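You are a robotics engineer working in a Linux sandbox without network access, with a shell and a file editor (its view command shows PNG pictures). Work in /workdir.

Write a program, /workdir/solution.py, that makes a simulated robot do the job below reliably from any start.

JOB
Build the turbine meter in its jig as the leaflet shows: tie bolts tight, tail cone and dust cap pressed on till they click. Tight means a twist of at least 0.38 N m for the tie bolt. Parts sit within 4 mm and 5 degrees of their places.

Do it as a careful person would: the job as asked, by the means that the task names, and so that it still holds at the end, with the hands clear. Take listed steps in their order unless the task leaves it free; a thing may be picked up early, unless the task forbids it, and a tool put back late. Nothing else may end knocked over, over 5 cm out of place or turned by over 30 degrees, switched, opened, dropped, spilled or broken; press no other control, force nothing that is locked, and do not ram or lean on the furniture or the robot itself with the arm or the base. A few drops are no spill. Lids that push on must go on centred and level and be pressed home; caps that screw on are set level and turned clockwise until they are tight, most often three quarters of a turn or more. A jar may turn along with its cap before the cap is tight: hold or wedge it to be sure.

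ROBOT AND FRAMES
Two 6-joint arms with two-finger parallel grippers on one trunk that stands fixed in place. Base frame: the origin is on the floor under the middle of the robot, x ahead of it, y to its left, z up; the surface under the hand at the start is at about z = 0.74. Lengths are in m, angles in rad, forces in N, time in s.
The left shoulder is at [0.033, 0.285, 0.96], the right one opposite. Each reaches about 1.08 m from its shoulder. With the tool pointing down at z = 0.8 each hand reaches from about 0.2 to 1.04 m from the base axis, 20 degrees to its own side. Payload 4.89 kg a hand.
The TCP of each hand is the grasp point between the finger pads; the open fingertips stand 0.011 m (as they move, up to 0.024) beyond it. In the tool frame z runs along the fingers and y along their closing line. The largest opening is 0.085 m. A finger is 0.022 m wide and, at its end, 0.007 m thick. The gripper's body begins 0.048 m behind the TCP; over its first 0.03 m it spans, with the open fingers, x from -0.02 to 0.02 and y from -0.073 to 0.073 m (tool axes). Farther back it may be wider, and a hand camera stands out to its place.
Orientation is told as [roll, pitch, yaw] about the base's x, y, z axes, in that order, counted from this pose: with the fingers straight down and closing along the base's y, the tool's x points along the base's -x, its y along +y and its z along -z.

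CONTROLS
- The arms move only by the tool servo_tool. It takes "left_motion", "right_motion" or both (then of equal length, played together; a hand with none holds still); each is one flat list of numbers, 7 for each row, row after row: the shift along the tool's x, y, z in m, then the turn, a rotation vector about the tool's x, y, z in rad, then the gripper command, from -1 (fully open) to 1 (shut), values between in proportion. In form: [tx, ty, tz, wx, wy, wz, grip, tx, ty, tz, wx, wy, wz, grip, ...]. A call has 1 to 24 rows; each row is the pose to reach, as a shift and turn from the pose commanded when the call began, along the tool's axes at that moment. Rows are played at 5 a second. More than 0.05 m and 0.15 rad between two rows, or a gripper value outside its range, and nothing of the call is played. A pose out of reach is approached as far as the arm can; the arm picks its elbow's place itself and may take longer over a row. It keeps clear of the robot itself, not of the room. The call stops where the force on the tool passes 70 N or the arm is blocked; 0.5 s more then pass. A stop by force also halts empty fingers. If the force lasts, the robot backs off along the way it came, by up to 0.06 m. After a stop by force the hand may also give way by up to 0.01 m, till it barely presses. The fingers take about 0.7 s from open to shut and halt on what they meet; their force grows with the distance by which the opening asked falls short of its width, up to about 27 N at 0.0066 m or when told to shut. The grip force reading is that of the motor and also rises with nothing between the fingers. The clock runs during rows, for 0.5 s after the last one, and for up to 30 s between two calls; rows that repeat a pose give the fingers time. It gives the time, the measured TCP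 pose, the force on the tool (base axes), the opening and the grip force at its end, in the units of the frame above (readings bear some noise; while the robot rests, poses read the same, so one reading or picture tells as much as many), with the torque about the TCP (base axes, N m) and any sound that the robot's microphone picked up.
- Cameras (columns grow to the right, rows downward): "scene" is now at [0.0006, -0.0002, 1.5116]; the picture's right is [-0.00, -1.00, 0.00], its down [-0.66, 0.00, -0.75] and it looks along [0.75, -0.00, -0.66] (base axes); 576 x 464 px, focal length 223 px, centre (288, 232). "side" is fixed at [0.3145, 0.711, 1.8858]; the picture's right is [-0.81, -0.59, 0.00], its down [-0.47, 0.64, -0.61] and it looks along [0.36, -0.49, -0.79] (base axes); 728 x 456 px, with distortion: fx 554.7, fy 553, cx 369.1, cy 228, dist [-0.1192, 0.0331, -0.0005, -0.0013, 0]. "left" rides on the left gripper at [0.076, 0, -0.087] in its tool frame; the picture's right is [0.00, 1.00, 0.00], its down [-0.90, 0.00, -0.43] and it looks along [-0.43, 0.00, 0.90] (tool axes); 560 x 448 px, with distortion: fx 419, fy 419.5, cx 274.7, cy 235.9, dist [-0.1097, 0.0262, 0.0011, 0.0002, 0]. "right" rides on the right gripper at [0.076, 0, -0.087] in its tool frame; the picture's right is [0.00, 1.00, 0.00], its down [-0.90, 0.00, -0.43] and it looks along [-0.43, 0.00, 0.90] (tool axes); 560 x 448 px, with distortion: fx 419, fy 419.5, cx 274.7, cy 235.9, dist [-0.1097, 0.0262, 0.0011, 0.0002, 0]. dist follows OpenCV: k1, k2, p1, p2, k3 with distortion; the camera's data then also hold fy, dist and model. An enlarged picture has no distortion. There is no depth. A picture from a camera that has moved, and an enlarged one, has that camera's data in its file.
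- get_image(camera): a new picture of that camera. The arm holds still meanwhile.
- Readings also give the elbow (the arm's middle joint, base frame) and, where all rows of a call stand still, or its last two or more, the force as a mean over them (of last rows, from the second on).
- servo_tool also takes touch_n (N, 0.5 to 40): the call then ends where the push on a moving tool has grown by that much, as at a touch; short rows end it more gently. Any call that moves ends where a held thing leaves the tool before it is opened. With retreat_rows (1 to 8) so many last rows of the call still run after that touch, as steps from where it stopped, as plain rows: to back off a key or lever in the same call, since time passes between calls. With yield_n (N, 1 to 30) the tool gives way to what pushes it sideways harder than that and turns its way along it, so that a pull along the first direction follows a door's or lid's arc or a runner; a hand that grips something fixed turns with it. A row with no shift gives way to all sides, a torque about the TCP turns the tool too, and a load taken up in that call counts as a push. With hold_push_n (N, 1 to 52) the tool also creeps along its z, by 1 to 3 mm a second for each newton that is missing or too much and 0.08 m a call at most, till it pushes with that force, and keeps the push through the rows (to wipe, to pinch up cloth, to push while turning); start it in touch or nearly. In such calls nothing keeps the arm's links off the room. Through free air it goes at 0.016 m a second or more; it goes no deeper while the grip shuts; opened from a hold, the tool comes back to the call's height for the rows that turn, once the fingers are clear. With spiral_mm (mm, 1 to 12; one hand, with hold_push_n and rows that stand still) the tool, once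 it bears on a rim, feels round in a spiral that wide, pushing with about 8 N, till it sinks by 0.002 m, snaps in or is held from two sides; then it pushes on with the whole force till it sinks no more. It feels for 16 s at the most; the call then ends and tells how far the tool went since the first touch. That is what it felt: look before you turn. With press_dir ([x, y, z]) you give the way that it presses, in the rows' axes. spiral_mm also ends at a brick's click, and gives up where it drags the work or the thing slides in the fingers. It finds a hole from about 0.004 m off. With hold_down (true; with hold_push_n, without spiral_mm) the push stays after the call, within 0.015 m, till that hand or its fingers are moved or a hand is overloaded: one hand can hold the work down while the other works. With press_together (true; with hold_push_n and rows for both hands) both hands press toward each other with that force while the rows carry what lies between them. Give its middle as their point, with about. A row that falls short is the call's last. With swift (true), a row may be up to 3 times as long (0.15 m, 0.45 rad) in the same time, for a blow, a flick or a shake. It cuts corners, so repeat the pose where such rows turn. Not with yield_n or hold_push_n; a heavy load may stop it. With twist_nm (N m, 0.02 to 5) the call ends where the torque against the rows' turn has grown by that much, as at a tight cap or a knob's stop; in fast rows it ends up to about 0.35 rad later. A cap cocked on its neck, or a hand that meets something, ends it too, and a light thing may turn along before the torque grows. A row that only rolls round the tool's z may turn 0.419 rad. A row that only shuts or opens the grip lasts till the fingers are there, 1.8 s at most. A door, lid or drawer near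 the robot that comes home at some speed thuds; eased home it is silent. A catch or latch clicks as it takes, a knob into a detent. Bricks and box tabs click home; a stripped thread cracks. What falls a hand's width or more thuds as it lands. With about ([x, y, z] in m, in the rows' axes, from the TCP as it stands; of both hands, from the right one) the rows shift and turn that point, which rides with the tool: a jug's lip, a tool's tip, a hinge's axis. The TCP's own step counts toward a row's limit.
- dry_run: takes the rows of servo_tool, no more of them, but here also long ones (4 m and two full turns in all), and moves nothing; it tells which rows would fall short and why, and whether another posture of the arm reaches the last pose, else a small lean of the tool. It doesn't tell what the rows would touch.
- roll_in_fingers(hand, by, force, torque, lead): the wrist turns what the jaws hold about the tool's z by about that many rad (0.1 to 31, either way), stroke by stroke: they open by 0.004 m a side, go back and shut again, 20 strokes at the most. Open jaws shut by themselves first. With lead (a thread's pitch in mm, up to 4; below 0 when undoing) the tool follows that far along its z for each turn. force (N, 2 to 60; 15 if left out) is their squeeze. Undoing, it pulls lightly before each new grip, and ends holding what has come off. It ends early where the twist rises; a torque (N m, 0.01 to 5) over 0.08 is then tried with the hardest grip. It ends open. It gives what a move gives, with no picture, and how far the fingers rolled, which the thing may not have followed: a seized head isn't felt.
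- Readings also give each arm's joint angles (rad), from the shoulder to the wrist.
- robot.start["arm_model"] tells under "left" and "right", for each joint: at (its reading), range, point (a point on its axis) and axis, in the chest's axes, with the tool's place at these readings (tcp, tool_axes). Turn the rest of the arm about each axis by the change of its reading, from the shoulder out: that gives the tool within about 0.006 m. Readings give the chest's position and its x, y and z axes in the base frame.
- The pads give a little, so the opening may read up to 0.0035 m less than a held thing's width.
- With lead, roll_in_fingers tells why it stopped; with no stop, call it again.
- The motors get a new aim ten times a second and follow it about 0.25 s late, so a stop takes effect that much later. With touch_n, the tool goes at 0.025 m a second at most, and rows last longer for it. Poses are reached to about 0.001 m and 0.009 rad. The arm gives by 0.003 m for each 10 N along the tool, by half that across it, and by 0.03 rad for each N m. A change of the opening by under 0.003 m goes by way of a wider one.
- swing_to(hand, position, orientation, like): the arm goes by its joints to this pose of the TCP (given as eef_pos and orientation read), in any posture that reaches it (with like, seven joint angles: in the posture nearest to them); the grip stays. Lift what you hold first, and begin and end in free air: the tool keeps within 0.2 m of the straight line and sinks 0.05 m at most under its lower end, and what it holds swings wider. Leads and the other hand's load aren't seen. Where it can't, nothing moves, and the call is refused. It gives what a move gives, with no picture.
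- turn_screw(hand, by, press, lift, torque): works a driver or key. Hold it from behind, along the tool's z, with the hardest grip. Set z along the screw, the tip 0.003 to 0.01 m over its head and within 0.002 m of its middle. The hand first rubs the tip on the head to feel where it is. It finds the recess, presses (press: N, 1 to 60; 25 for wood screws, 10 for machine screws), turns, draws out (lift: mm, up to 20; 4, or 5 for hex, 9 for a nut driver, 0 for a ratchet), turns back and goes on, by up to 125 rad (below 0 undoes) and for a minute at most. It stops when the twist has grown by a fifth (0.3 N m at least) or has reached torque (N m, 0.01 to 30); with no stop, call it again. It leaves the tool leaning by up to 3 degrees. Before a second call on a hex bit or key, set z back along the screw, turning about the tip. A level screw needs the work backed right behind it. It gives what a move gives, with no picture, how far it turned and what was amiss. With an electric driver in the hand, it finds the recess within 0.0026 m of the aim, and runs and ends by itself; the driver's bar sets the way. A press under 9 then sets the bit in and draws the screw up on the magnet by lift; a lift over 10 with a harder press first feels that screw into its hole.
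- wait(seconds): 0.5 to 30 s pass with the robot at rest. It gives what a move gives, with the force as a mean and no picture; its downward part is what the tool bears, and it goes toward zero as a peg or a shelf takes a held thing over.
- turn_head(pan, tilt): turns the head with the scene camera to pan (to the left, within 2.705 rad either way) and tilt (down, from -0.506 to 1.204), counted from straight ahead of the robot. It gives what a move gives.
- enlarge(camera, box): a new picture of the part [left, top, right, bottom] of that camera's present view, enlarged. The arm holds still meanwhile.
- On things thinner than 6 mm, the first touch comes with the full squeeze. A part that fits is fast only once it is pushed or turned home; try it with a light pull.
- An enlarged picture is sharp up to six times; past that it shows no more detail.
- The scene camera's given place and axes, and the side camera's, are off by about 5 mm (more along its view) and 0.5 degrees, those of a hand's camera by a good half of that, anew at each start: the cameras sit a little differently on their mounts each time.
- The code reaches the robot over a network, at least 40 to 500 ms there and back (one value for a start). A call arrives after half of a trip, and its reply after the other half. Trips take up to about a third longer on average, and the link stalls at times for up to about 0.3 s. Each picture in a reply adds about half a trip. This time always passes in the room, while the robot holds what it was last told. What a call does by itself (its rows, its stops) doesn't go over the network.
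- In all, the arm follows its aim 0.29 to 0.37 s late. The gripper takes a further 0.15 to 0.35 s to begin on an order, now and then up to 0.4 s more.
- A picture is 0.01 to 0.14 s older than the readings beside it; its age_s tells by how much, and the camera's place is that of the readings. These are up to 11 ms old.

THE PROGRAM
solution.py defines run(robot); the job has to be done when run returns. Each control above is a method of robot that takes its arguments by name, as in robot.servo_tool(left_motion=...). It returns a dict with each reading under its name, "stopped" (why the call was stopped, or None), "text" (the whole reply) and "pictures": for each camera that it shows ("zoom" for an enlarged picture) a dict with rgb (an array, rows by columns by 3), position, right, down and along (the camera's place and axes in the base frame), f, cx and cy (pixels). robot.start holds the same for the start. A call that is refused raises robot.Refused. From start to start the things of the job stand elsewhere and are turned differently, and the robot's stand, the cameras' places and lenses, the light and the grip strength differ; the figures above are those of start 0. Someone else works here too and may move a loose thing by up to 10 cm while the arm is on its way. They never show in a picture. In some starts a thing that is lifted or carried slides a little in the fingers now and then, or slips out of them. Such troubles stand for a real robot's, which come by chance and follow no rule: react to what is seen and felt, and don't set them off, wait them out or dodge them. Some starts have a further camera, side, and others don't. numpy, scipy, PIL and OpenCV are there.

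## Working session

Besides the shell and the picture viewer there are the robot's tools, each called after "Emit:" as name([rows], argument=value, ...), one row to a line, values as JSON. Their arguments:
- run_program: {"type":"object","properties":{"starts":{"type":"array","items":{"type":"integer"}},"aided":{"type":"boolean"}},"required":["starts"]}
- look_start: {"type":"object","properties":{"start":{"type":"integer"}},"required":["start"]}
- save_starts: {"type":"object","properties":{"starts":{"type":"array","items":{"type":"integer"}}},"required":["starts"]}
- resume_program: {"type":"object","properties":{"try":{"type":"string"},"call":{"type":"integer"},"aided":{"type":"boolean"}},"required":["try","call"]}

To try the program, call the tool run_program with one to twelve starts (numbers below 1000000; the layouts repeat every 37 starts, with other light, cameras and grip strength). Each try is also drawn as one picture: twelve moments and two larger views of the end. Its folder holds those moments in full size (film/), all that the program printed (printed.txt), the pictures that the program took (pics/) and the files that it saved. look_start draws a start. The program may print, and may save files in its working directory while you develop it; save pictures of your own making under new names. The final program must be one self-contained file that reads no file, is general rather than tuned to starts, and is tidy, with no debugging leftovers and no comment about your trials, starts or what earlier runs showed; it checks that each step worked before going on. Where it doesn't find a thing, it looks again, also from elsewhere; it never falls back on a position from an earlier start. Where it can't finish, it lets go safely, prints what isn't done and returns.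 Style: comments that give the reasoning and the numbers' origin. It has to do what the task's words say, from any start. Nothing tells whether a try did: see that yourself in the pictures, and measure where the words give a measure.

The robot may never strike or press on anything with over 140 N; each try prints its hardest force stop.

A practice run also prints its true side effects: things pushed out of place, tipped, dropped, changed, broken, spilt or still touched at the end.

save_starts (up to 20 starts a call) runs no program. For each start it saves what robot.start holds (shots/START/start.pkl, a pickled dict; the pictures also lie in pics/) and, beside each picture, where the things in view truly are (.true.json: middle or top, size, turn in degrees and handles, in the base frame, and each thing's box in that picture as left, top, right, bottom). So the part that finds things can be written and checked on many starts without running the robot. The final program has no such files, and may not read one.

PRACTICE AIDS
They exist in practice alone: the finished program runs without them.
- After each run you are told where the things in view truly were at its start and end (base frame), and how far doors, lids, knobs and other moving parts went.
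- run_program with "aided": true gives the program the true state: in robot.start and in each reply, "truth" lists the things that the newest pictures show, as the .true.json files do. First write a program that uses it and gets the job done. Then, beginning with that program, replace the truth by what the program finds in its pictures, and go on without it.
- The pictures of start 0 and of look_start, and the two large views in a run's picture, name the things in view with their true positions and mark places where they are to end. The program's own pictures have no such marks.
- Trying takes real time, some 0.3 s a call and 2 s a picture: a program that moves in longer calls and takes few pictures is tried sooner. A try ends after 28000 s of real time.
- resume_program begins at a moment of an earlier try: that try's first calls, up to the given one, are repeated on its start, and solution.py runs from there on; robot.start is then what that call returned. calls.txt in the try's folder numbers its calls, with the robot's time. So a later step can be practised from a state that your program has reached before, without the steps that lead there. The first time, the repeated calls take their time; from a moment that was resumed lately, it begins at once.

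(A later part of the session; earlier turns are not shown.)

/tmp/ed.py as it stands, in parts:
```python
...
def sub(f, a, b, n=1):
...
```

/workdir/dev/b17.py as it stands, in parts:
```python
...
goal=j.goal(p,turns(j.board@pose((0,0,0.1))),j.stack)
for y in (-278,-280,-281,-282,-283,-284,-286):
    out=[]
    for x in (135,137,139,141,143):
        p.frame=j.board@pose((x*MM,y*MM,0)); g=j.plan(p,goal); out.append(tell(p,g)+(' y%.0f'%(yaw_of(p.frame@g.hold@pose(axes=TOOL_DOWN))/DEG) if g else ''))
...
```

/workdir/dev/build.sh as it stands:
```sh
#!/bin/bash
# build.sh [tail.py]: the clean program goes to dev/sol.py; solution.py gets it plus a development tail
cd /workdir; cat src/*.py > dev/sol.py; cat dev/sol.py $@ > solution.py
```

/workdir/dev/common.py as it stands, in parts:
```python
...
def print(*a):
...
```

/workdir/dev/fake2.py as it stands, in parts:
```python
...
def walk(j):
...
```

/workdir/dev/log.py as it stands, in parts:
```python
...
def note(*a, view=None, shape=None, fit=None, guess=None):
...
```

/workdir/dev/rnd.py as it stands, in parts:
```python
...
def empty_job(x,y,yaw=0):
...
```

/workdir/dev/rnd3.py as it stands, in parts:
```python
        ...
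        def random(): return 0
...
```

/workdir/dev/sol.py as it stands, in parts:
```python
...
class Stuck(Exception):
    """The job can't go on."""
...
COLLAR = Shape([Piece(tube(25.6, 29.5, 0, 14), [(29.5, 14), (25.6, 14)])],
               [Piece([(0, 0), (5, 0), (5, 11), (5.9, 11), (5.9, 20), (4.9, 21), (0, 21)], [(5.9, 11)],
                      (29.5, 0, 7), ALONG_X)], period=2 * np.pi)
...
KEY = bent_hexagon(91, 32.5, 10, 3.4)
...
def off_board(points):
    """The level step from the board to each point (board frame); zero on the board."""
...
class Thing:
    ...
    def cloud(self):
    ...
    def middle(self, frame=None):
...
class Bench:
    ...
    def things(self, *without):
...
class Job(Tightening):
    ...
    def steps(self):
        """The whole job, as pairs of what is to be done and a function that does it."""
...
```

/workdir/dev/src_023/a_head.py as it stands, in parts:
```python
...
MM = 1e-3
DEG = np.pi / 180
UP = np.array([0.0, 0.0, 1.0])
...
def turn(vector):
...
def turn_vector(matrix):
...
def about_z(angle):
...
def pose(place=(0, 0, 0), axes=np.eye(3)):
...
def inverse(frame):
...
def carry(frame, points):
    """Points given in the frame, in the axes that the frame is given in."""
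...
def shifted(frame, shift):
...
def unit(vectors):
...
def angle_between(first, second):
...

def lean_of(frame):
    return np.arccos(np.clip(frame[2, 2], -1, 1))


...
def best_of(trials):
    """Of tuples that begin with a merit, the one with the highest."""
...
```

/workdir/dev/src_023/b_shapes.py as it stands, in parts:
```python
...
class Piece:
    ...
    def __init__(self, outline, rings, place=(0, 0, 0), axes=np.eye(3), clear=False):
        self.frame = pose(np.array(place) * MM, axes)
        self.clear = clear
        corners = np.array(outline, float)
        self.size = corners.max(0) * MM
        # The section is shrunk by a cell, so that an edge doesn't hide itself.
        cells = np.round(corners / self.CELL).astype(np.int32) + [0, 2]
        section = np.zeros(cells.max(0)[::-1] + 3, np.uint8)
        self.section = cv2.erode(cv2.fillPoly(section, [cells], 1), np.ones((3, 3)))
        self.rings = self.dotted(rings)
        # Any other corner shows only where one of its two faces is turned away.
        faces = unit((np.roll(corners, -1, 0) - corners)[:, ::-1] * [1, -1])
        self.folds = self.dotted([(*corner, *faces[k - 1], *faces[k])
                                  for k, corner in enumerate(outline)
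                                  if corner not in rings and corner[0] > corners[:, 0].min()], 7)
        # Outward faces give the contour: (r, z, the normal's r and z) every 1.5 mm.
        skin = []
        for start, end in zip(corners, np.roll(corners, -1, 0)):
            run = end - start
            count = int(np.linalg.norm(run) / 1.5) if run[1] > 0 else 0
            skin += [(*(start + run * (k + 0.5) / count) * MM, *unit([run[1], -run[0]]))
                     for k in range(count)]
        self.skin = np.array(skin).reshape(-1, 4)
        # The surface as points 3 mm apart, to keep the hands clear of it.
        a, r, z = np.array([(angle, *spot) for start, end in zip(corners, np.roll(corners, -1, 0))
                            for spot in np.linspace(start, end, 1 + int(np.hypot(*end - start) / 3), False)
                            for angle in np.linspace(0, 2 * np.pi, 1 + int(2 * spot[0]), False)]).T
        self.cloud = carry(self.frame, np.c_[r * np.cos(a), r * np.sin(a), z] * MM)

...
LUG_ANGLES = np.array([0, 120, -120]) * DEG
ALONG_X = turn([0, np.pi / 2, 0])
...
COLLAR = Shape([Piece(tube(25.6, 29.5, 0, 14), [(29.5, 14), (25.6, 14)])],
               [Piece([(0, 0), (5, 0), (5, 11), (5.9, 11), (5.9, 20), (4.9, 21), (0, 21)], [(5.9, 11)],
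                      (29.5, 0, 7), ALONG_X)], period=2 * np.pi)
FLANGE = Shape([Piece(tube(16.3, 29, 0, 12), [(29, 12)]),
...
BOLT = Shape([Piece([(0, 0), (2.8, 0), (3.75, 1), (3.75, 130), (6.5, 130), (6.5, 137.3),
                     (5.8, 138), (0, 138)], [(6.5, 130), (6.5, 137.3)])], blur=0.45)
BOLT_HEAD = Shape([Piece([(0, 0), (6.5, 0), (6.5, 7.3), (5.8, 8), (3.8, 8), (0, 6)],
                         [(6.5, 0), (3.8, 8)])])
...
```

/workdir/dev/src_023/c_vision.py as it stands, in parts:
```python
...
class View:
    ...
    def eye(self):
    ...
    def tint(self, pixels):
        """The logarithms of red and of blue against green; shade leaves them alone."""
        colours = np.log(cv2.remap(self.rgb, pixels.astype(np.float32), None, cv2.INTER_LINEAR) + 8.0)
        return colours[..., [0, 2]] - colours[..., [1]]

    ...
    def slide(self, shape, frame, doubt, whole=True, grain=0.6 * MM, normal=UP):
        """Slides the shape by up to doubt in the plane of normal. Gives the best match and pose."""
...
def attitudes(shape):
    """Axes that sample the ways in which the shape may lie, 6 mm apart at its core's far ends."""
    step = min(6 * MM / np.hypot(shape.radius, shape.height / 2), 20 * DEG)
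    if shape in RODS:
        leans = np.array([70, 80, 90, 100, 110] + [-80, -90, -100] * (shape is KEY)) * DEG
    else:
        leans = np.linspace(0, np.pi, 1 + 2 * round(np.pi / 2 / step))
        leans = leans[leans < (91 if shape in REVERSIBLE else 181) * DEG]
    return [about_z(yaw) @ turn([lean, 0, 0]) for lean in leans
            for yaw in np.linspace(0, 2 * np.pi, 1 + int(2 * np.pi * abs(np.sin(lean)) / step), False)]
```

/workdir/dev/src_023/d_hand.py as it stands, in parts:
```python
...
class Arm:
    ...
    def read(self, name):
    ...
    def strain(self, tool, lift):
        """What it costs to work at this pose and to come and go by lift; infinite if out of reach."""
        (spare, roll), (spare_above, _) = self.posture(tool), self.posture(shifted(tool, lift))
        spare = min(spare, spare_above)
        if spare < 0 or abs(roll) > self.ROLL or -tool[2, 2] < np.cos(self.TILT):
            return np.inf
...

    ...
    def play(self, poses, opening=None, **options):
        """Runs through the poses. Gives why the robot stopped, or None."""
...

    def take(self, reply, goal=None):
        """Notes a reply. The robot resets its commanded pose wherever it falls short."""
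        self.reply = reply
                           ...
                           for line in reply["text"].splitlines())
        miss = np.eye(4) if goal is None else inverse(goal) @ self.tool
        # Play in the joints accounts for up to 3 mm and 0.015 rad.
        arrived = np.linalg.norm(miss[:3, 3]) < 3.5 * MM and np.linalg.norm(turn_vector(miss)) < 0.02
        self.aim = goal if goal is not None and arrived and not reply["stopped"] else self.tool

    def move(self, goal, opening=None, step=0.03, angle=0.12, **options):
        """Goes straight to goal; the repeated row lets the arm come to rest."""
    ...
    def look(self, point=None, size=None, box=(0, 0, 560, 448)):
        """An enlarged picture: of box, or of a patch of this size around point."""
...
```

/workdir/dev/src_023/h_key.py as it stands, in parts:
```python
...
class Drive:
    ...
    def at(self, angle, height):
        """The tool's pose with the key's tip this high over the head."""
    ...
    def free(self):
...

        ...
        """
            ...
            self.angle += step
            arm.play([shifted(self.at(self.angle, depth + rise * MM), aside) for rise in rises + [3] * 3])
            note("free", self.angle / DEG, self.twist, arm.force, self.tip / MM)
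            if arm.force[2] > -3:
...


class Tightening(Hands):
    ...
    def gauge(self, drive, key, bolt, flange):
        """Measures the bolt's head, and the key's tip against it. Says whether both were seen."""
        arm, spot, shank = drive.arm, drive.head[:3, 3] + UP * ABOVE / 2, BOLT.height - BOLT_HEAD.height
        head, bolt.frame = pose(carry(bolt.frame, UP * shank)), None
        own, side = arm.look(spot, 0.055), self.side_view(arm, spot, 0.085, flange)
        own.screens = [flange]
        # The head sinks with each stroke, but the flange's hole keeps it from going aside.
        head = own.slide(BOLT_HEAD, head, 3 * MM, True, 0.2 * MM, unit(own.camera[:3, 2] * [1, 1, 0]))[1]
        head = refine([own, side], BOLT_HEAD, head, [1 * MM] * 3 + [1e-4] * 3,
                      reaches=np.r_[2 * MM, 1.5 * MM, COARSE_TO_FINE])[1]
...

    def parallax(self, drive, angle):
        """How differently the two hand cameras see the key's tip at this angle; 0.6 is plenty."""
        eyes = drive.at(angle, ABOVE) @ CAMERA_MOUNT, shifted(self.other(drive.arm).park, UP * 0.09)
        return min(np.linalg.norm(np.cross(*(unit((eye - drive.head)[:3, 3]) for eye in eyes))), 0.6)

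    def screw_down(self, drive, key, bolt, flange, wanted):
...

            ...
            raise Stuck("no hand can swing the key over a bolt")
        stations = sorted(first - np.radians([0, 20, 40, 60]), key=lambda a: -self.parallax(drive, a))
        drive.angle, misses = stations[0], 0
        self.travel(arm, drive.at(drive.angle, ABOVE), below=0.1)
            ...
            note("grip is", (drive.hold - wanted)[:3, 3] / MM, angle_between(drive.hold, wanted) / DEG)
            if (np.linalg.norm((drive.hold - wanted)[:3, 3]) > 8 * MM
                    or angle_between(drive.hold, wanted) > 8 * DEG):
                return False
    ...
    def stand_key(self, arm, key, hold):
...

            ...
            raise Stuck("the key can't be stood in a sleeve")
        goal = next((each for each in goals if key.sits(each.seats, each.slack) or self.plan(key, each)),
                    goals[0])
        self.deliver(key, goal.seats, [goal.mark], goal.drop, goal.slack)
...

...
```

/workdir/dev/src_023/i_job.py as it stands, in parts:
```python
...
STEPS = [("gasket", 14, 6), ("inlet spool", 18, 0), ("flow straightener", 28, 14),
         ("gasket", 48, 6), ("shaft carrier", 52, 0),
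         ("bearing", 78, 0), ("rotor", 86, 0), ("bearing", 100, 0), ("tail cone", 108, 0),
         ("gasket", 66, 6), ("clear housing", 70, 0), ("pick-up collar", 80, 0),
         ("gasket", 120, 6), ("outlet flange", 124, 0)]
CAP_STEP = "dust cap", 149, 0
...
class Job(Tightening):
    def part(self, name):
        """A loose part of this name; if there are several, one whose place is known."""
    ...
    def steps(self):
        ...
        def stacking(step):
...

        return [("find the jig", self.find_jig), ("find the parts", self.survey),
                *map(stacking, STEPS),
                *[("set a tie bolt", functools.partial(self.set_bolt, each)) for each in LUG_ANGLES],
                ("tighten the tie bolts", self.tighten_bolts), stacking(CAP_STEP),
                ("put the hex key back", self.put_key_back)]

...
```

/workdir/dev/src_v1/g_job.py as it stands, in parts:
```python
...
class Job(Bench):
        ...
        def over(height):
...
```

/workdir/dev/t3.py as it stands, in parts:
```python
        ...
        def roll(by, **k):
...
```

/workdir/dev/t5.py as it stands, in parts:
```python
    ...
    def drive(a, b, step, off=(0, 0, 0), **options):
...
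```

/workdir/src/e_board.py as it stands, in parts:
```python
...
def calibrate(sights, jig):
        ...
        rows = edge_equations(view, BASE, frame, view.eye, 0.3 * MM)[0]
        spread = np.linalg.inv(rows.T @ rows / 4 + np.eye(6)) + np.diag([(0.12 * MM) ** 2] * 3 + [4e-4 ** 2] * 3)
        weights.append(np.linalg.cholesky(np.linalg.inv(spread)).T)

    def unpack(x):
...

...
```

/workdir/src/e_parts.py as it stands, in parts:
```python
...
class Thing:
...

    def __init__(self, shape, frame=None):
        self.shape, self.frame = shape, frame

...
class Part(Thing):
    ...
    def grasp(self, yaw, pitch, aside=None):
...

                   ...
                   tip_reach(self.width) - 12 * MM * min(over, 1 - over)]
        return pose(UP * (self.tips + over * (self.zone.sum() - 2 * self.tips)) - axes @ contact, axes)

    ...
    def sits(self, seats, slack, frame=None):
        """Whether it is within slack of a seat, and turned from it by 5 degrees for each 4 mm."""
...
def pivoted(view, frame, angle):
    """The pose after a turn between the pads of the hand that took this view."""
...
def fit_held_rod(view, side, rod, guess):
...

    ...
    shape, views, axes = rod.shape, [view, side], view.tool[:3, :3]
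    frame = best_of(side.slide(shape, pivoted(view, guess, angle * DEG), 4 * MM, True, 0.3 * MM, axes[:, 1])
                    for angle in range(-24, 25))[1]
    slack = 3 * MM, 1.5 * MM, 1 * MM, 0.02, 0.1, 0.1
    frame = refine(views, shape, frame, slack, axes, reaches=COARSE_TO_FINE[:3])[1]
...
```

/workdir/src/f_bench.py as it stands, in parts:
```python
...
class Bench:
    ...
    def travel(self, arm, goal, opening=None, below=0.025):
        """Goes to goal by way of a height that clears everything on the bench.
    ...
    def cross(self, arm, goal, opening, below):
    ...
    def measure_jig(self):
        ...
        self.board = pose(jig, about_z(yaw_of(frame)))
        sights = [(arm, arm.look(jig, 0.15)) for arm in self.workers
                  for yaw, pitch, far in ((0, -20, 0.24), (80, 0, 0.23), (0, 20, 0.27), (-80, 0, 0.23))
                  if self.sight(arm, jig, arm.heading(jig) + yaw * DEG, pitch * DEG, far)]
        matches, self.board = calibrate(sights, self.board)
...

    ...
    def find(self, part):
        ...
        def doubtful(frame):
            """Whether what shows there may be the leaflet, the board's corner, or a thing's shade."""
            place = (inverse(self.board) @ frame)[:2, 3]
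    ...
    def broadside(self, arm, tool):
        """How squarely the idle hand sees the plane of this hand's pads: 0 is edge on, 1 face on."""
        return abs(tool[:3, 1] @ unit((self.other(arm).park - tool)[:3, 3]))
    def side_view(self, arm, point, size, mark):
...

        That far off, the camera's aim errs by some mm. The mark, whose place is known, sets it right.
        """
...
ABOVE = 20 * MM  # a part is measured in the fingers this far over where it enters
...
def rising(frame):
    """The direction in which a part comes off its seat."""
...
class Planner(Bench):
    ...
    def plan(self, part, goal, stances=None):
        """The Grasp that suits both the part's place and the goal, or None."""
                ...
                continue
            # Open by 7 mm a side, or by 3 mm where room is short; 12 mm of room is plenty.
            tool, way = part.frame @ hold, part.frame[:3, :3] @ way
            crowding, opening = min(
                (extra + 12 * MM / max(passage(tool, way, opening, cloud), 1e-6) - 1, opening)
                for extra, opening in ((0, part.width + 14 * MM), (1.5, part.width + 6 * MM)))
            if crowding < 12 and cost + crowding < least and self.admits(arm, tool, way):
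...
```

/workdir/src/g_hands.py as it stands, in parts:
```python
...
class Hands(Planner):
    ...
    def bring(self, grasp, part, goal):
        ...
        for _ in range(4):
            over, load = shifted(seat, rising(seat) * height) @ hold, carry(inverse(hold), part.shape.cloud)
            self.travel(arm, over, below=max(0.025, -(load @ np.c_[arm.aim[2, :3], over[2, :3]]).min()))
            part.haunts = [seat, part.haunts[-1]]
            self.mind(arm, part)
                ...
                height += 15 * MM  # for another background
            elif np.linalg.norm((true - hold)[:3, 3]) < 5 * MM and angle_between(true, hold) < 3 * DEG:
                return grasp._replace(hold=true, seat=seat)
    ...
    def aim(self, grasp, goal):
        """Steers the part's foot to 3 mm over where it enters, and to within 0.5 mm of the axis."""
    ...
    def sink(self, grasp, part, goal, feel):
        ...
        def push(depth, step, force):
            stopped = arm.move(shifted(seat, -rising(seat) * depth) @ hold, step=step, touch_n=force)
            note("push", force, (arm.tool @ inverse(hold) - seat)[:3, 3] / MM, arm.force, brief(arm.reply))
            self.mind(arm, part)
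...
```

```bash
cd /tmp; python3 - <<'E'
from ed import sub
sub('f_bench.py','''            # Open by 7 mm a side, or by 3 mm where room is short; 12 mm of room is plenty.
''','''            # Open by 7 mm a side, or less where room is short; 12 mm of room is plenty.
''')
sub('f_bench.py','''                for extra, opening in ((0, part.width + 14 * MM), (1.5, part.width + 6 * MM)))''',
'''                for extra, opening in zip((0, 1.5, 4), part.width + np.array([14, 6, 3]) * MM))''')
# ---- long lines
sub('b_shapes.py','''        a, r, z = np.array([(angle, *spot) for start, end in zip(corners, np.roll(corners, -1, 0))
                            for spot in np.linspace(start, end, 1 + int(np.hypot(*end - start) / 3), False)
                            for angle in np.linspace(0, 2 * np.pi, 1 + int(2 * spot[0]), False)]).T
''','''        a, r, z = np.transpose([
            (angle, *spot) for start, end in zip(corners, np.roll(corners, -1, 0))
            for spot in np.linspace(start, end, 1 + int(np.hypot(*end - start) / 3), False)
            for angle in np.linspace(0, 2 * np.pi, 1 + int(2 * spot[0]), False)])
''')
sub('b_shapes.py','''(4.9, 21), (0, 21)], [(5.9, 11)],
                      (29.5, 0, 7), ALONG_X)]''','''(4.9, 21), (0, 21)],
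                      [(5.9, 11)], (29.5, 0, 7), ALONG_X)]''')
sub('c_vision.py','''        colours = np.log(cv2.remap(self.rgb, pixels.astype(np.float32), None, cv2.INTER_LINEAR) + 8.0)
        return colours[..., [0, 2]] - colours[..., [1]]''','''        colours = cv2.remap(self.rgb, pixels.astype(np.float32), None, cv2.INTER_LINEAR) + 8.0
        return np.log(colours[..., [0, 2]] / colours[..., [1]])''')
sub('c_vision.py','''    return [about_z(yaw) @ turn([lean, 0, 0]) for lean in leans
            for yaw in np.linspace(0, 2 * np.pi, 1 + int(2 * np.pi * abs(np.sin(lean)) / step), False)]''',
'''    counts = 1 + (2 * np.pi * abs(np.sin(leans)) / step).astype(int)
    return [about_z(yaw) @ turn([lean, 0, 0]) for lean, count in zip(leans, counts)
            for yaw in np.linspace(0, 2 * np.pi, count, False)]''')
sub('d_hand.py','"""What it costs to work at this pose and to come and go by lift; infinite if out of reach."""','"""The cost of working at this pose, coming and going by lift; infinite if out of reach."""')
sub('d_hand.py','''        miss = np.eye(4) if goal is None else inverse(goal) @ self.tool
        # Play in the joints accounts for up to 3 mm and 0.015 rad.
        arrived = np.linalg.norm(miss[:3, 3]) < 3.5 * MM and np.linalg.norm(turn_vector(miss)) < 0.02
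        self.aim = goal if goal is not None and arrived and not reply["stopped"] else self.tool
''','''        # Play in the joints accounts for up to 3 mm and 0.015 rad.
        arrived = agree(goal, self.tool, 3.5 * MM, 0.02) and not reply["stopped"]
        self.aim = goal if arrived else self.tool
''')
sub('d_hand.py','def take(self, reply, goal=None):','def take(self, reply, goal):')
sub('a_head.py','''def lean_of(frame):''','''def agree(first, second, distance, angle):
    return (np.linalg.norm((first - second)[:3, 3]) < distance
            and angle_between(first, second) < angle)


def lean_of(frame):''')
sub('e_board.py','''        spread = np.linalg.inv(rows.T @ rows / 4 + np.eye(6)) + np.diag([(0.12 * MM) ** 2] * 3 + [4e-4 ** 2] * 3)
''','''        spread = np.linalg.inv(rows.T @ rows / 4 + np.eye(6))
        spread += np.diag([0.12 * MM] * 3 + [4e-4] * 3) ** 2
''')
sub('e_parts.py','''        return pose(UP * (self.tips + over * (self.zone.sum() - 2 * self.tips)) - axes @ contact, axes)''',
'''        height = self.tips + over * (self.zone.sum() - 2 * self.tips)
        return pose(UP * height - axes @ contact, axes)''')
sub('e_parts.py','''    frame = best_of(side.slide(shape, pivoted(view, guess, angle * DEG), 4 * MM, True, 0.3 * MM, axes[:, 1])
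                    for angle in range(-24, 25))[1]
''','''    ways = [pivoted(view, guess, angle * DEG) for angle in range(-24, 25)]
    frame = best_of(side.slide(shape, way, 4 * MM, True, 0.3 * MM, axes[:, 1]) for way in ways)[1]
''')
sub('f_bench.py','''        sights = [(arm, arm.look(jig, 0.15)) for arm in self.workers
                  for yaw, pitch, far in ((0, -20, 0.24), (80, 0, 0.23), (0, 20, 0.27), (-80, 0, 0.23))
''','''        stands = (0, -20, 0.24), (80, 0, 0.23), (0, 20, 0.27), (-80, 0, 0.23)
        sights = [(arm, arm.look(jig, 0.15)) for arm in self.workers for yaw, pitch, far in stands
''')
sub('f_bench.py','"""Whether what shows there may be the leaflet, the board\'s corner, or a thing\'s shade."""','"""Whether what shows there may be the board\'s corner, or the shade of something."""')
sub('f_bench.py','"""How squarely the idle hand sees the plane of this hand\'s pads: 0 is edge on, 1 face on."""','"""How squarely the idle hand sees the plane of this hand\'s pads: 0 edge on, 1 face on."""')
sub('f_bench.py',"That far off, the camera's aim errs by some mm. The mark, whose place is known, sets it right.","That far off, the camera's aim errs by some mm. The mark, a known thing, sets it right.")
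sub('g_hands.py','''            over, load = shifted(seat, rising(seat) * height) @ hold, carry(inverse(hold), part.shape.cloud)
            self.travel(arm, over, below=max(0.025, -(load @ np.c_[arm.aim[2, :3], over[2, :3]]).min()))
''','''            over = shifted(seat, rising(seat) * height) @ hold
            load = carry(inverse(hold), part.shape.cloud) @ np.c_[arm.aim[2, :3], over[2, :3]]
            self.travel(arm, over, below=max(0.025, -load.min()))
''')
sub('g_hands.py','elif np.linalg.norm((true - hold)[:3, 3]) < 5 * MM and angle_between(true, hold) < 3 * DEG:','elif agree(true, hold, 5 * MM, 3 * DEG):')
sub('g_hands.py','''            stopped = arm.move(shifted(seat, -rising(seat) * depth) @ hold, step=step, touch_n=force)
''','''            deep = shifted(seat, -rising(seat) * depth)
            stopped = arm.move(deep @ hold, step=step, touch_n=force)
''')
sub('h_key.py','''            arm.play([shifted(self.at(self.angle, depth + rise * MM), aside) for rise in rises + [3] * 3])''',
'''            arm.play([shifted(self.at(self.angle, depth + rise * MM), aside)
                      for rise in rises + [3] * 3])''')
sub('h_key.py','''        arm, spot, shank = drive.arm, drive.head[:3, 3] + UP * ABOVE / 2, BOLT.height - BOLT_HEAD.height
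        head, bolt.frame = pose(carry(bolt.frame, UP * shank)), None
''','''        arm, spot = drive.arm, drive.head[:3, 3] + UP * ABOVE / 2
        head, bolt.frame = pose(carry(bolt.frame, UP * (BOLT.height - BOLT_HEAD.height))), None
''')
sub('h_key.py','''        head = own.slide(BOLT_HEAD, head, 3 * MM, True, 0.2 * MM, unit(own.camera[:3, 2] * [1, 1, 0]))[1]
''','''        facing = unit(own.camera[:3, 2] * [1, 1, 0])
        head = own.slide(BOLT_HEAD, head, 3 * MM, True, 0.2 * MM, facing)[1]
''')
sub('h_key.py','''        return min(np.linalg.norm(np.cross(*(unit((eye - drive.head)[:3, 3]) for eye in eyes))), 0.6)''',
'''        sights = [unit((eye - drive.head)[:3, 3]) for eye in eyes]
        return min(np.linalg.norm(np.cross(*sights)), 0.6)''')
sub('h_key.py','''        stations = sorted(first - np.radians([0, 20, 40, 60]), key=lambda a: -self.parallax(drive, a))''',
'''        stations = sorted(first - np.radians([0, 20, 40, 60]),
                          key=lambda angle: -self.parallax(drive, angle))''')
sub('h_key.py','''            if (np.linalg.norm((drive.hold - wanted)[:3, 3]) > 8 * MM
                    or angle_between(drive.hold, wanted) > 8 * DEG):''','''            if not agree(drive.hold, wanted, 8 * MM, 8 * DEG):''')
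sub('h_key.py','''        goal = next((each for each in goals if key.sits(each.seats, each.slack) or self.plan(key, each)),
                    goals[0])''','''        goal = next((each for each in goals
                     if key.sits(each.seats, each.slack) or self.plan(key, each)), goals[0])''')
sub('i_job.py','''        return [("find the jig", self.find_jig), ("find the parts", self.survey),
                *map(stacking, STEPS),
                *[("set a tie bolt", functools.partial(self.set_bolt, each)) for each in LUG_ANGLES],
                ("tighten the tie bolts", self.tighten_bolts), stacking(CAP_STEP),
                ("put the hex key back", self.put_key_back)]''','''        bolts = [("set a tie bolt", functools.partial(self.set_bolt, each)) for each in LUG_ANGLES]
        return [("find the jig", self.find_jig), ("find the parts", self.survey),
                *map(stacking, STEPS), *bolts, ("tighten the tie bolts", self.tighten_bolts),
                stacking(CAP_STEP), ("put the hex key back", self.put_key_back)]''')
E
cd /workdir; cat > dev/final.py <<'E'
"""Builds the program without notes into dev/final_solution.py, and lints it."""
import glob,re,ast,collections
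s=''.join(open(f).read() for f in sorted(glob.glob('/workdir/src/*.py')))
s=''.join(l for l in s.splitlines(True) if not l.strip().startswith('note('))
s=re.sub(r'\n{4,}','\n\n\n',s)
s=re.sub(r'([^\n#-])\n\n(# -{20,}\n# [A-Z])',r'\1\n\n\n\2',s)
open('/workdir/dev/final_solution.py','w').write(s)
tree=ast.parse(s)
print(len(s.splitlines()),'lines; long:',[k+1 for k,l in enumerate(s.splitlines()) if len(l)>100], 'left:',re.findall(r'\b(note|brief)\(',s))
import builtins
loads=collections.Counter(n.id for n in ast.walk(tree) if isinstance(n,ast.Name) and isinstance(n.ctx,ast.Load))
attrs=collections.Counter(n.attr for n in ast.walk(tree) if isinstance(n,ast.Attribute) and isinstance(n.ctx,ast.Load))
top=set()
for n in tree.body:
    if isinstance(n,(ast.FunctionDef,ast.ClassDef)): top.add(n.name)
    elif isinstance(n,(ast.Import,ast.ImportFrom)): top|={a.asname or a.name for a in n.names}
    elif isinstance(n,ast.Assign): top|={m.id for t in n.targets for m in ast.walk(t) if isinstance(m,ast.Name)}
print('unused globals',[t for t in top if not loads[t]])
print('unused attributes',{n.attr for n in ast.walk(tree) if isinstance(n,ast.Attribute) and not attrs[n.attr]})
funcs=[n for n in tree.body if isinstance(n,ast.FunctionDef)]
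for c in tree.body:
    if isinstance(c,ast.ClassDef):
        for f in c.body:
            if isinstance(f,ast.FunctionDef):
                funcs.append(f)
                if not attrs[f.name] and f.name!='__init__': print('unused method',f.name)
for f in funcs:
    st={n.id for n in ast.walk(f) if isinstance(n,ast.Name) and isinstance(n.ctx,ast.Store)}|{a.arg for a in ast.walk(f) if isinstance(a,ast.arg)}|{n.name for n in ast.walk(f) if isinstance(n,ast.FunctionDef) and n is not f}
    ld={n.id for n in ast.walk(f) if isinstance(n,ast.Name) and isinstance(n.ctx,ast.Load)}
    if st-ld-{'_','self'}: print('unused in',f.name,st-ld-{'_','self'})
    if ld-st-top-set(dir(builtins)): print('UNDEFINED in',f.name,ld-st-top-set(dir(builtins)))
    if st&top: print('shadows in',f.name,st&top)
E
python3 dev/final.py; dev/build.sh dev/log.py dev/common.py dev/t8.py; cd dev; export OMP_NUM_THREADS=1 OPENBLAS_NUM_THREADS=1; sed -i 's/for y in (-278,-280,-281,-282,-283,-284,-286)/for y in (-280,-281,-282,-283)/; s/for x in (135,137,139,141,143)/for x in (137,138,139)/' b17.py; python3 b17.py | tail -4
```

```text
2399 lines; long: [] left: []
unused globals []
unused attributes set()
UNDEFINED in run {'reason'}
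shadows in __init__ {'run'}
UNDEFINED in deliver {'trouble'}
UNDEFINED in tighten {'trouble'}
shadows in set_bolt {'lugs'}
-280 ['ring r-0 narrow y-90', 'ring r-8 narrow y-95', 'ring r-8 narrow y-95']
-281 ['ring r-0 narrow y-90', 'ring r8 narrow y-85', 'ring r8 narrow y-85']
-282 ['ring r8 narrow y-80', 'ring r8 narrow y-85', 'ring r8 narrow y-80']
-283 ['ring r8 narrow y-90', 'ring r16 narrow y-85', 'ring r16 narrow y-85']
```

```bash
cd /workdir/dev; export OMP_NUM_THREADS=1 OPENBLAS_NUM_THREADS=1; grep -h -A6 "TROUBLE.*\(left the tool\|key slipped\|bolt slipped\)" ../runs/0{16,17,18,20,21,22,23}*/notes.txt | grep "examine \(hex\|tie\)" | awk '$5>0.5' | cut -c1-120; for f in ../runs/0{16,17,18,20,21,22,23}*/notes.txt; do if grep -q "examine \(hex\|tie\)" $f; then echo $f $(grep calibrated $f | sed 's/.*(//') ; grep "examine \(hex\|tie\)" $f | awk '$5>0.6' | cut -c1-70 | head -6; fi; done
cat > rnd9.py <<'E'
"""Dropped key near the meter: recoverable?"""
from rnd import *
def built(x,y):
    j=empty_job(x,y); j.leaflet=j.board@pose((0.215,0,-0.008))
    for name,h,_ in STEPS:
        p=j.part(name); p.frame=j.board@pose((0,0,h*MM),about_z(np.pi*(p.shape is COLLAR))); j.loose.remove(p); j.stack.append(p)
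    for a in LUG_ANGLES:
        p=j.part('tie bolt'); p.frame=j.board@pose(about_z(a)@[0.043,0,0.011]); j.loose.remove(p); j.stack.append(p)
    return j
def case(seed):
    rng=np.random.default_rng(seed); x=rng.choice([0.785,0.835,0.885],p=[0.47,0.47,0.06]); y=rng.choice([-0.145,-0.095,-0.045,0.005]); j=built(x,y); key=j.part('hex key')
    low=np.vstack([t.cloud for t in j.things(key)]); low=low[low[:,2]<0.758][::3]
    while True:
        c=about_z(rng.uniform(0,6.28))@[rng.uniform(0.05,0.14),0,0.0032]; ax=about_z(rng.uniform(0,6.28))@turn([np.pi/2*rng.choice([-1,1]),0,0])
        key.frame=j.board@pose(c-ax@KEY.middle,ax); k=key.cloud[::5]
        if np.linalg.norm(k[:,None]-low,axis=2).min()>0.002 and not off_board(carry(inverse(j.board),key.middle())).any() and carry(inverse(j.board),k)[:,0].max()<0.2: break
    key.propped=True; return j,key,(float(x),float(y)),c
if __name__=='__main__':
  for seed in range(int(sys.argv[1]),int(sys.argv[2])):
    j,key,w,c=case(seed); t0=time.time(); n=[0]
    def find(p):
        if p.frame is None: raise Stuck('no grasp')
    j.find=find
    out=play(j,[j.steps()[19]]); print(seed,w,np.round(c[:2]*1000),'|'.join(o[:14] for o in out),'%.0fs'%(time.time()-t0),flush=True)
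E
(timeout 300 python3 rnd9.py 0 40 > /tmp/a.txt 2>&1 & timeout 300 python3 rnd9.py 40 80 > /tmp/b.txt 2>&1; wait); cat /tmp/a.txt /tmp/b.txt | cut -c1-200
```

```text
  340 examine hex key 0.91 (918.5 51.5 757.0 l81.3 y75) (999.2 28.4 745.2 l81.9 y75) #38
  886 examine tie bolt 0.85 (834.9 -369.3 748.5 l0.1 y-0) (834.9 -370.2 748.0 l0.0 y-0) #82
  743 examine tie bolt 0.58 (808.5 -102.3 750.3 l88.3 y138) (813.9 -101.4 748.0 l0.0 y0) #69
  765 examine tie bolt 0.71 (808.4 -102.5 750.6 l88.5 y127) (808.5 -102.3 750.3 l88.3 y138) #71
 1330 examine hex key 0.87 (826.6 -115.4 751.9 l88.4 y-138) (797.1 -130.1 748.0 l0.0 y0) #126
  857 examine tie bolt 0.75 (772.9 -150.8 750.1 l89.8 y-82) (773.1 -150.6 751.2 l89.5 y90) #70
  883 examine tie bolt 0.53 (773.1 -150.8 750.3 l89.8 y74) (772.9 -150.8 750.1 l89.8 y-82) #72
 1056 examine tie bolt 0.54 (768.1 -230.4 750.3 l88.3 y-42) (713.6 -271.8 685.5 l0.0 y0) #89
 1075 examine tie bolt 0.52 (768.2 -230.4 750.5 l88.7 y-42) (768.1 -230.4 750.3 l88.3 y-42) #91
 1238 examine tie bolt 0.70 (763.2 -249.2 750.6 l88.4 y-90) (763.2 -249.1 751.4 l88.7 y-90) #102
 1262 examine tie bolt 0.51 (763.2 -249.5 750.3 l88.0 y-98) (763.2 -249.2 750.6 l88.4 y-90) #104
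 2252 examine hex key 0.90 (774.4 -216.1 750.7 l89.6 y-110) (852.8 -241.9 750.8 l90.0 y72) #175
 1010 examine hex key 0.89 (873.7 -357.9 750.3 l89.4 y115) (868.3 -337.3 790.6 l65.3 y99) #97
 1087 examine hex key 0.87 (835.9 -159.1 752.5 l88.8 y-122) (883.6 -176.1 748.3 l0.0 y0) #97
 1407 examine hex key 0.70 (835.6 -425.1 748.7 l0.5 y83) (834.8 -424.8 749.2 l0.0 y80) #157
 1434 examine hex key 0.74 (833.9 -425.0 749.0 l1.0 y84) (835.6 -425.1 748.7 l0.5 y83) #159
  808 examine tie bolt 0.92 (885.4 -369.5 748.9 l0.3 y8) (884.9 -370.2 748.6 l0.0 y-0) #75
 1541 examine hex key 0.94 (838.5 -244.3 752.2 l89.5 y-106) (787.1 -221.8 704.6 l0.0 y0) #154
  815 examine hex key 0.86 (797.9 -288.4 745.9 l87.0 y-175) (833.5 -252.3 747.9 l0.0 y0) #90
 1228 examine hex key 0.81 (877.8 -249.9 750.2 l89.6 y-102) (882.2 -281.7 747.8 l0.0 y0) #108
 2210 examine hex key 0.69 (847.0 -231.6 749.5 l89.4 y114) (839.0 -217.2 747.8 l0.0 y0) #187
 2225 examine hex key 0.88 (847.0 -232.0 750.8 l89.8 y-66) (847.0 -231.6 749.5 l89.4 y114) #189
../runs/016_start0/notes.txt 784.9 -45.0 748.2 l0.0 y-0)
  340 examine hex key 0.91 (918.5 51.5 757.0 l81.3 y75) (999.2 28.4 74
../runs/016_start9/notes.txt 835.0 5.0 748.5 l0.0 y0)
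  190 examine tie bolt 0.64 (794.9 -167.9 727.6 l0.6 y0) (801.7 -173.0
../runs/017_start0/notes.txt 785.0 -44.9 747.9 l0.0 y-0)
  886 examine tie bolt 0.85 (834.9 -369.3 748.5 l0.1 y-0) (834.9 -370.
../runs/017_start1/notes.txt 834.9 5.0 747.9 l0.0 y-0)
 2524 examine hex key 0.64 (749.2 -272.7 768.0 l74.1 y-73) (685.1 -285
 2544 examine hex key 0.78 (749.4 -271.6 768.0 l73.9 y-71) (749.2 -272
../runs/017_start3/notes.txt 594.1 -515.9 747.5 l0.0 y-45)
../runs/017_start5/notes.txt 834.8 5.0 748.0 l0.0 y0)
  765 examine tie bolt 0.71 (808.4 -102.5 750.6 l88.5 y127) (808.5 -10
 1100 examine tie bolt 0.84 (808.5 -102.6 750.6 l88.4 y122) (806.8 -10
 1330 examine hex key 0.87 (826.6 -115.4 751.9 l88.4 y-138) (797.1 -13
 1383 examine hex key 0.95 (826.9 -115.0 750.1 l90.0 y-138) (826.6 -11
 1434 examine hex key 0.94 (827.3 -114.7 752.7 l88.7 y-137) (826.5 -11
 1485 examine hex key 0.94 (828.1 -113.9 751.0 l89.5 y-139) (827.5 -11
../runs/017_start6/notes.txt 785.1 -45.0 748.0 l0.0 y-0)
  857 examine tie bolt 0.75 (772.9 -150.8 750.1 l89.8 y-82) (773.1 -15
 1095 examine tie bolt 0.71 (768.4 -230.4 750.2 l88.2 y-53) (768.2 -23
 1238 examine tie bolt 0.70 (763.2 -249.2 750.6 l88.4 y-90) (763.2 -24
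 1385 examine tie bolt 0.61 (886.6 -49.5 750.5 l88.3 y-10) (886.6 -49.
 1424 examine tie bolt 0.77 (886.6 -49.2 750.2 l87.9 y-32) (886.6 -49.
 2252 examine hex key 0.90 (774.4 -216.1 750.7 l89.6 y-110) (852.8 -24
../runs/018_start12/notes.txt 785.0 5.0 748.0 l0.0 y-0)
  894 examine hex key 0.72 (837.7 -276.0 749.0 l1.9 y75) (825.5 -264.9
  921 examine hex key 0.70 (836.0 -274.5 749.1 l0.8 y77) (837.7 -276.0
../runs/018_start21/notes.txt 834.9 5.0 747.7 l0.0 y-0)
 2819 examine hex key 0.83 (868.1 -28.0 750.4 l89.4 y179) (869.9 -110.
../runs/020_start15/notes.txt 885.0 -95.2 748.5 l0.0 y-0)
../runs/020_start19/notes.txt 785.0 -44.9 748.2 l0.0 y-0)
 1010 examine hex key 0.89 (873.7 -357.9 750.3 l89.4 y115) (868.3 -337
../runs/020_start21/notes.txt 834.9 4.9 748.1 l0.0 y-0)
  862 examine tie bolt 0.69 (809.9 -29.9 757.5 l0.6 y15) (813.4 -32.3 
  900 examine tie bolt 0.87 (810.1 -31.0 762.4 l0.1 y7) (809.9 -29.9 7
 1138 examine tie bolt 0.66 (1054.0 -8.1 744.1 l88.8 y-168) (1052.6 -8
../runs/020_start38/notes.txt 835.2 5.1 748.3 l0.0 y-0)
 1087 examine hex key 0.87 (835.9 -159.1 752.5 l88.8 y-122) (883.6 -17
../runs/020_start40/notes.txt 594.3 -516.0 748.5 l0.0 y-45)
 1473 examine hex key 0.95 (432.9 -584.6 751.2 l90.0 y-12) (419.8 -569
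 2303 examine hex key 0.67 (430.5 -750.5 749.3 l1.0 y105) (431.6 -749.
 2330 examine hex key 0.62 (442.2 -737.2 750.8 l9.9 y105) (430.5 -750.
 2356 examine hex key 0.74 (431.0 -750.3 749.5 l0.7 y104) (430.5 -750.
 2418 examine hex key 0.65 (430.1 -751.2 749.2 l1.5 y105) (431.0 -750.
 2445 examine hex key 0.63 (431.6 -748.5 749.0 l0.6 y105) (430.1 -751.
../runs/020_start59/notes.txt 785.0 -145.2 748.7 l0.0 y0)
 1407 examine hex key 0.70 (835.6 -425.1 748.7 l0.5 y83) (834.8 -424.8
 1434 examine hex key 0.74 (833.9 -425.0 749.0 l1.0 y84) (835.6 -425.1
../runs/023_start24/notes.txt 834.9 -45.1 748.4 l0.0 y-0)
  874 examine hex key 0.82 (884.8 -323.5 749.1 l1.2 y58) (885.1 -324.9
../runs/023_start26/notes.txt 835.0 -45.1 748.6 l0.0 y-0)
  808 examine tie bolt 0.92 (885.4 -369.5 748.9 l0.3 y8) (884.9 -370.2
 1541 examine hex key 0.94 (838.5 -244.3 752.2 l89.5 y-106) (787.1 -22
../runs/023_start28/notes.txt 784.9 -95.0 747.9 l0.0 y-0)
  815 examine hex key 0.86 (797.9 -288.4 745.9 l87.0 y-175) (833.5 -25
../runs/023_start30/notes.txt 784.8 -44.9 748.1 l0.0 y-0)
 1534 examine hex key 0.91 (703.6 -255.4 750.4 l89.6 y155) (720.3 -202
../runs/023_start33/notes.txt 835.0 -94.9 747.8 l0.0 y0)
 1228 examine hex key 0.81 (877.8 -249.9 750.2 l89.6 y-102) (882.2 -28
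 2210 examine hex key 0.69 (847.0 -231.6 749.5 l89.4 y114) (839.0 -217
 2225 examine hex key 0.88 (847.0 -232.0 750.8 l89.8 y-66) (847.0 -231
0 (0.835, -0.045) [ 89. -55.] hex key NONE [|STUCK no grasp 22s
1 (0.835, 0.005) [ 84. 106.] hex key NONE [| key l-90| key r-60| key r30|126|126|186 11s
2 (0.785, -0.145) [-55. -84.]  key r-60| key r30|186|246|246 2s
3 (0.785, -0.145) [ 32. -97.] hex key NONE [| key r90| key r-60| key r30|186|246|246 30s
4 (0.885, 0.005) [-87.  86.] hex key NONE [| key r-75 narr| key r-60| key r30|66|126|126 12s
5 (0.835, -0.145) [-75.  -7.] hex key NONE [| key r-75| key r-60| key r30|126|186|186 16s
6 (0.835, -0.045) [-57.  61.]  key l60| key r30|126|126|186 5s
7 (0.835, -0.045) [ 11. -69.] hex key NONE [| key r60| key r-60| key r30|126|126|186 9s
8 (0.785, -0.145) [-51. 110.] hex key NONE [| key r-90 narr| key r-60| key r30|186|246|246 16s
9 (0.835, 0.005) [-96. -72.] hex key NONE [| key r90| key r60| key r30|126|126|186 15s
10 (0.885, -0.095) [ 30. -56.]  key r60| key r30|126|126|126 2s
11 (0.785, 0.005) [-60. -58.] hex key NONE [| key r-75| key r-60| key r30|126|186|186 22s
12 (0.785, 0.005) [ 42. 102.]  key l60| key r30|126|186|186 4s
13 (0.835, 0.005) [ 27. -68.]  key r60| key r30|126|126|186 3s
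14 (0.835, -0.045) [ -38. -122.]  key r60| key r30|126|126|186 2s
15 (0.835, -0.045) [70. 91.] hex key NONE [|STUCK no grasp 18s
16 (0.835, 0.005) [68. 45.] hex key NONE [| key l-60 narr| key r60| key r30|126|126|186 9s
17 (0.835, -0.145) [-67.  58.] hex key NONE [| key r75| key r-60| key r30|126|186|186 27s
18 (0.785, -0.145) [-99. -42.]  key r-60| key r30|186|246|246 2s
19 (0.785, -0.095) [ -24. -118.] hex key NONE [| key r90| key r-60| key r30|186|186|246 24s
20 (0.785, -0.095) [70. 67.] hex key NONE [| key r90| key r-60| key r30|186|186|246 21s
21 (0.835, -0.095) [ 87. -11.] hex key NONE [|STUCK no grasp 13s
22 (0.785, -0.045) [92. 57.] hex key NONE [| key l90| key r-60| key r30|126|186|186 13s
40 (0.835, -0.145) [ 82. -44.] hex key NONE [|STUCK no grasp 10s
41 (0.885, 0.005) [87. 88.] hex key NONE [|STUCK no grasp 37s
42 (0.835, -0.045) [ 71. -88.] hex key NONE [| key r90| key r-60| key r30|126|126|186 34s
43 (0.835, -0.095) [125.  16.] hex key NONE [|STUCK no grasp 7s
44 (0.785, 0.005) [-114.   77.]  key r-60| key r30|126|186|186 1s
45 (0.835, -0.045) [  10. -123.] hex key NONE [| key r90| key r-60| key r30|126|126|186 37s
46 (0.835, -0.145) [92. 54.] hex key NONE [|STUCK no grasp 13s
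47 (0.835, -0.045) [-29.  61.] hex key NONE [| key r60| key r-60| key r30|126|126|186 11s
48 (0.785, -0.095) [-112.  -10.]  key r-60| key r30|186|186|246 1s
49 (0.785, 0.005) [-83.  67.]  key r60 narro| key r30|126|186|186 5s
50 (0.835, -0.045) [-34. -44.]  key r-60| key r30|126|126|186 3s
51 (0.885, 0.005) [-2. 70.] hex key NONE [| key r60 narro| key r60| key r30|66|126|126 11s
52 (0.835, -0.095) [-50.  -6.]  key r38 narro| key r30|126|186|186 6s
53 (0.785, -0.045) [ -62. -107.]  key r-60| key r30|126|186|186 2s
54 (0.785, -0.095) [89. 49.] hex key NONE [| key r-90| key r-60| key r30|186|186|246 12s
55 (0.835, -0.045) [   2. -113.]  key r-60| key r30|126|126|186 2s
56 (0.835, -0.095) [114. -14.] hex key NONE [|STUCK no grasp 5s
57 (0.835, 0.005) [ 44. -68.]  key r60| key r30|126|126|186 2s
58 (0.785, -0.045) [49. 60.] hex key NONE [| key r-60| key r-60| key r30|126|186|186 12s
59 (0.835, -0.045) [62. 56.] hex key NONE [|STUCK no grasp 10s
60 (0.785, -0.095) [131.  47.] hex key NONE [|STUCK no grasp 12s
61 (0.785, 0.005) [ -54. -100.] hex key NONE [| key r90| key r-60| key r30|126|186|186 36s
62 (0.835, -0.045) [ 14. -75.] hex key NONE [|STUCK no grasp 17s
```

```bash
cd /workdir && dev/build.sh dev/log.py dev/common.py dev/t8.py && ls -la solution.py && python3 -c "import ast;ast.parse(open('solution.py').read())" && cat dev/t8.py && ls runs | tail -15
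```

```text
-rw-r--r-- 1 agent agent 130447 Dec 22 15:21 solution.py

def run(robot):
    robot = Limited(robot); robot.limit = 4300
    job = Job(robot)
    def action():
        try:
            for what, step in job.steps():
                note("STEP", what); step()
        except (Stuck, Trouble) as e:
            note("FAILED", e, traceback.format_exc()[-700:])
            builtins.print("FAILED", what, str(e)[:70])
        job.withdraw()
    guarded(job, action)
020_start59
021_start38
022_start38
023_start24
023_start25
023_start26
023_start27
023_start28
023_start29
023_start30
023_start31
023_start32
023_start33
023_start34
023_start35
```

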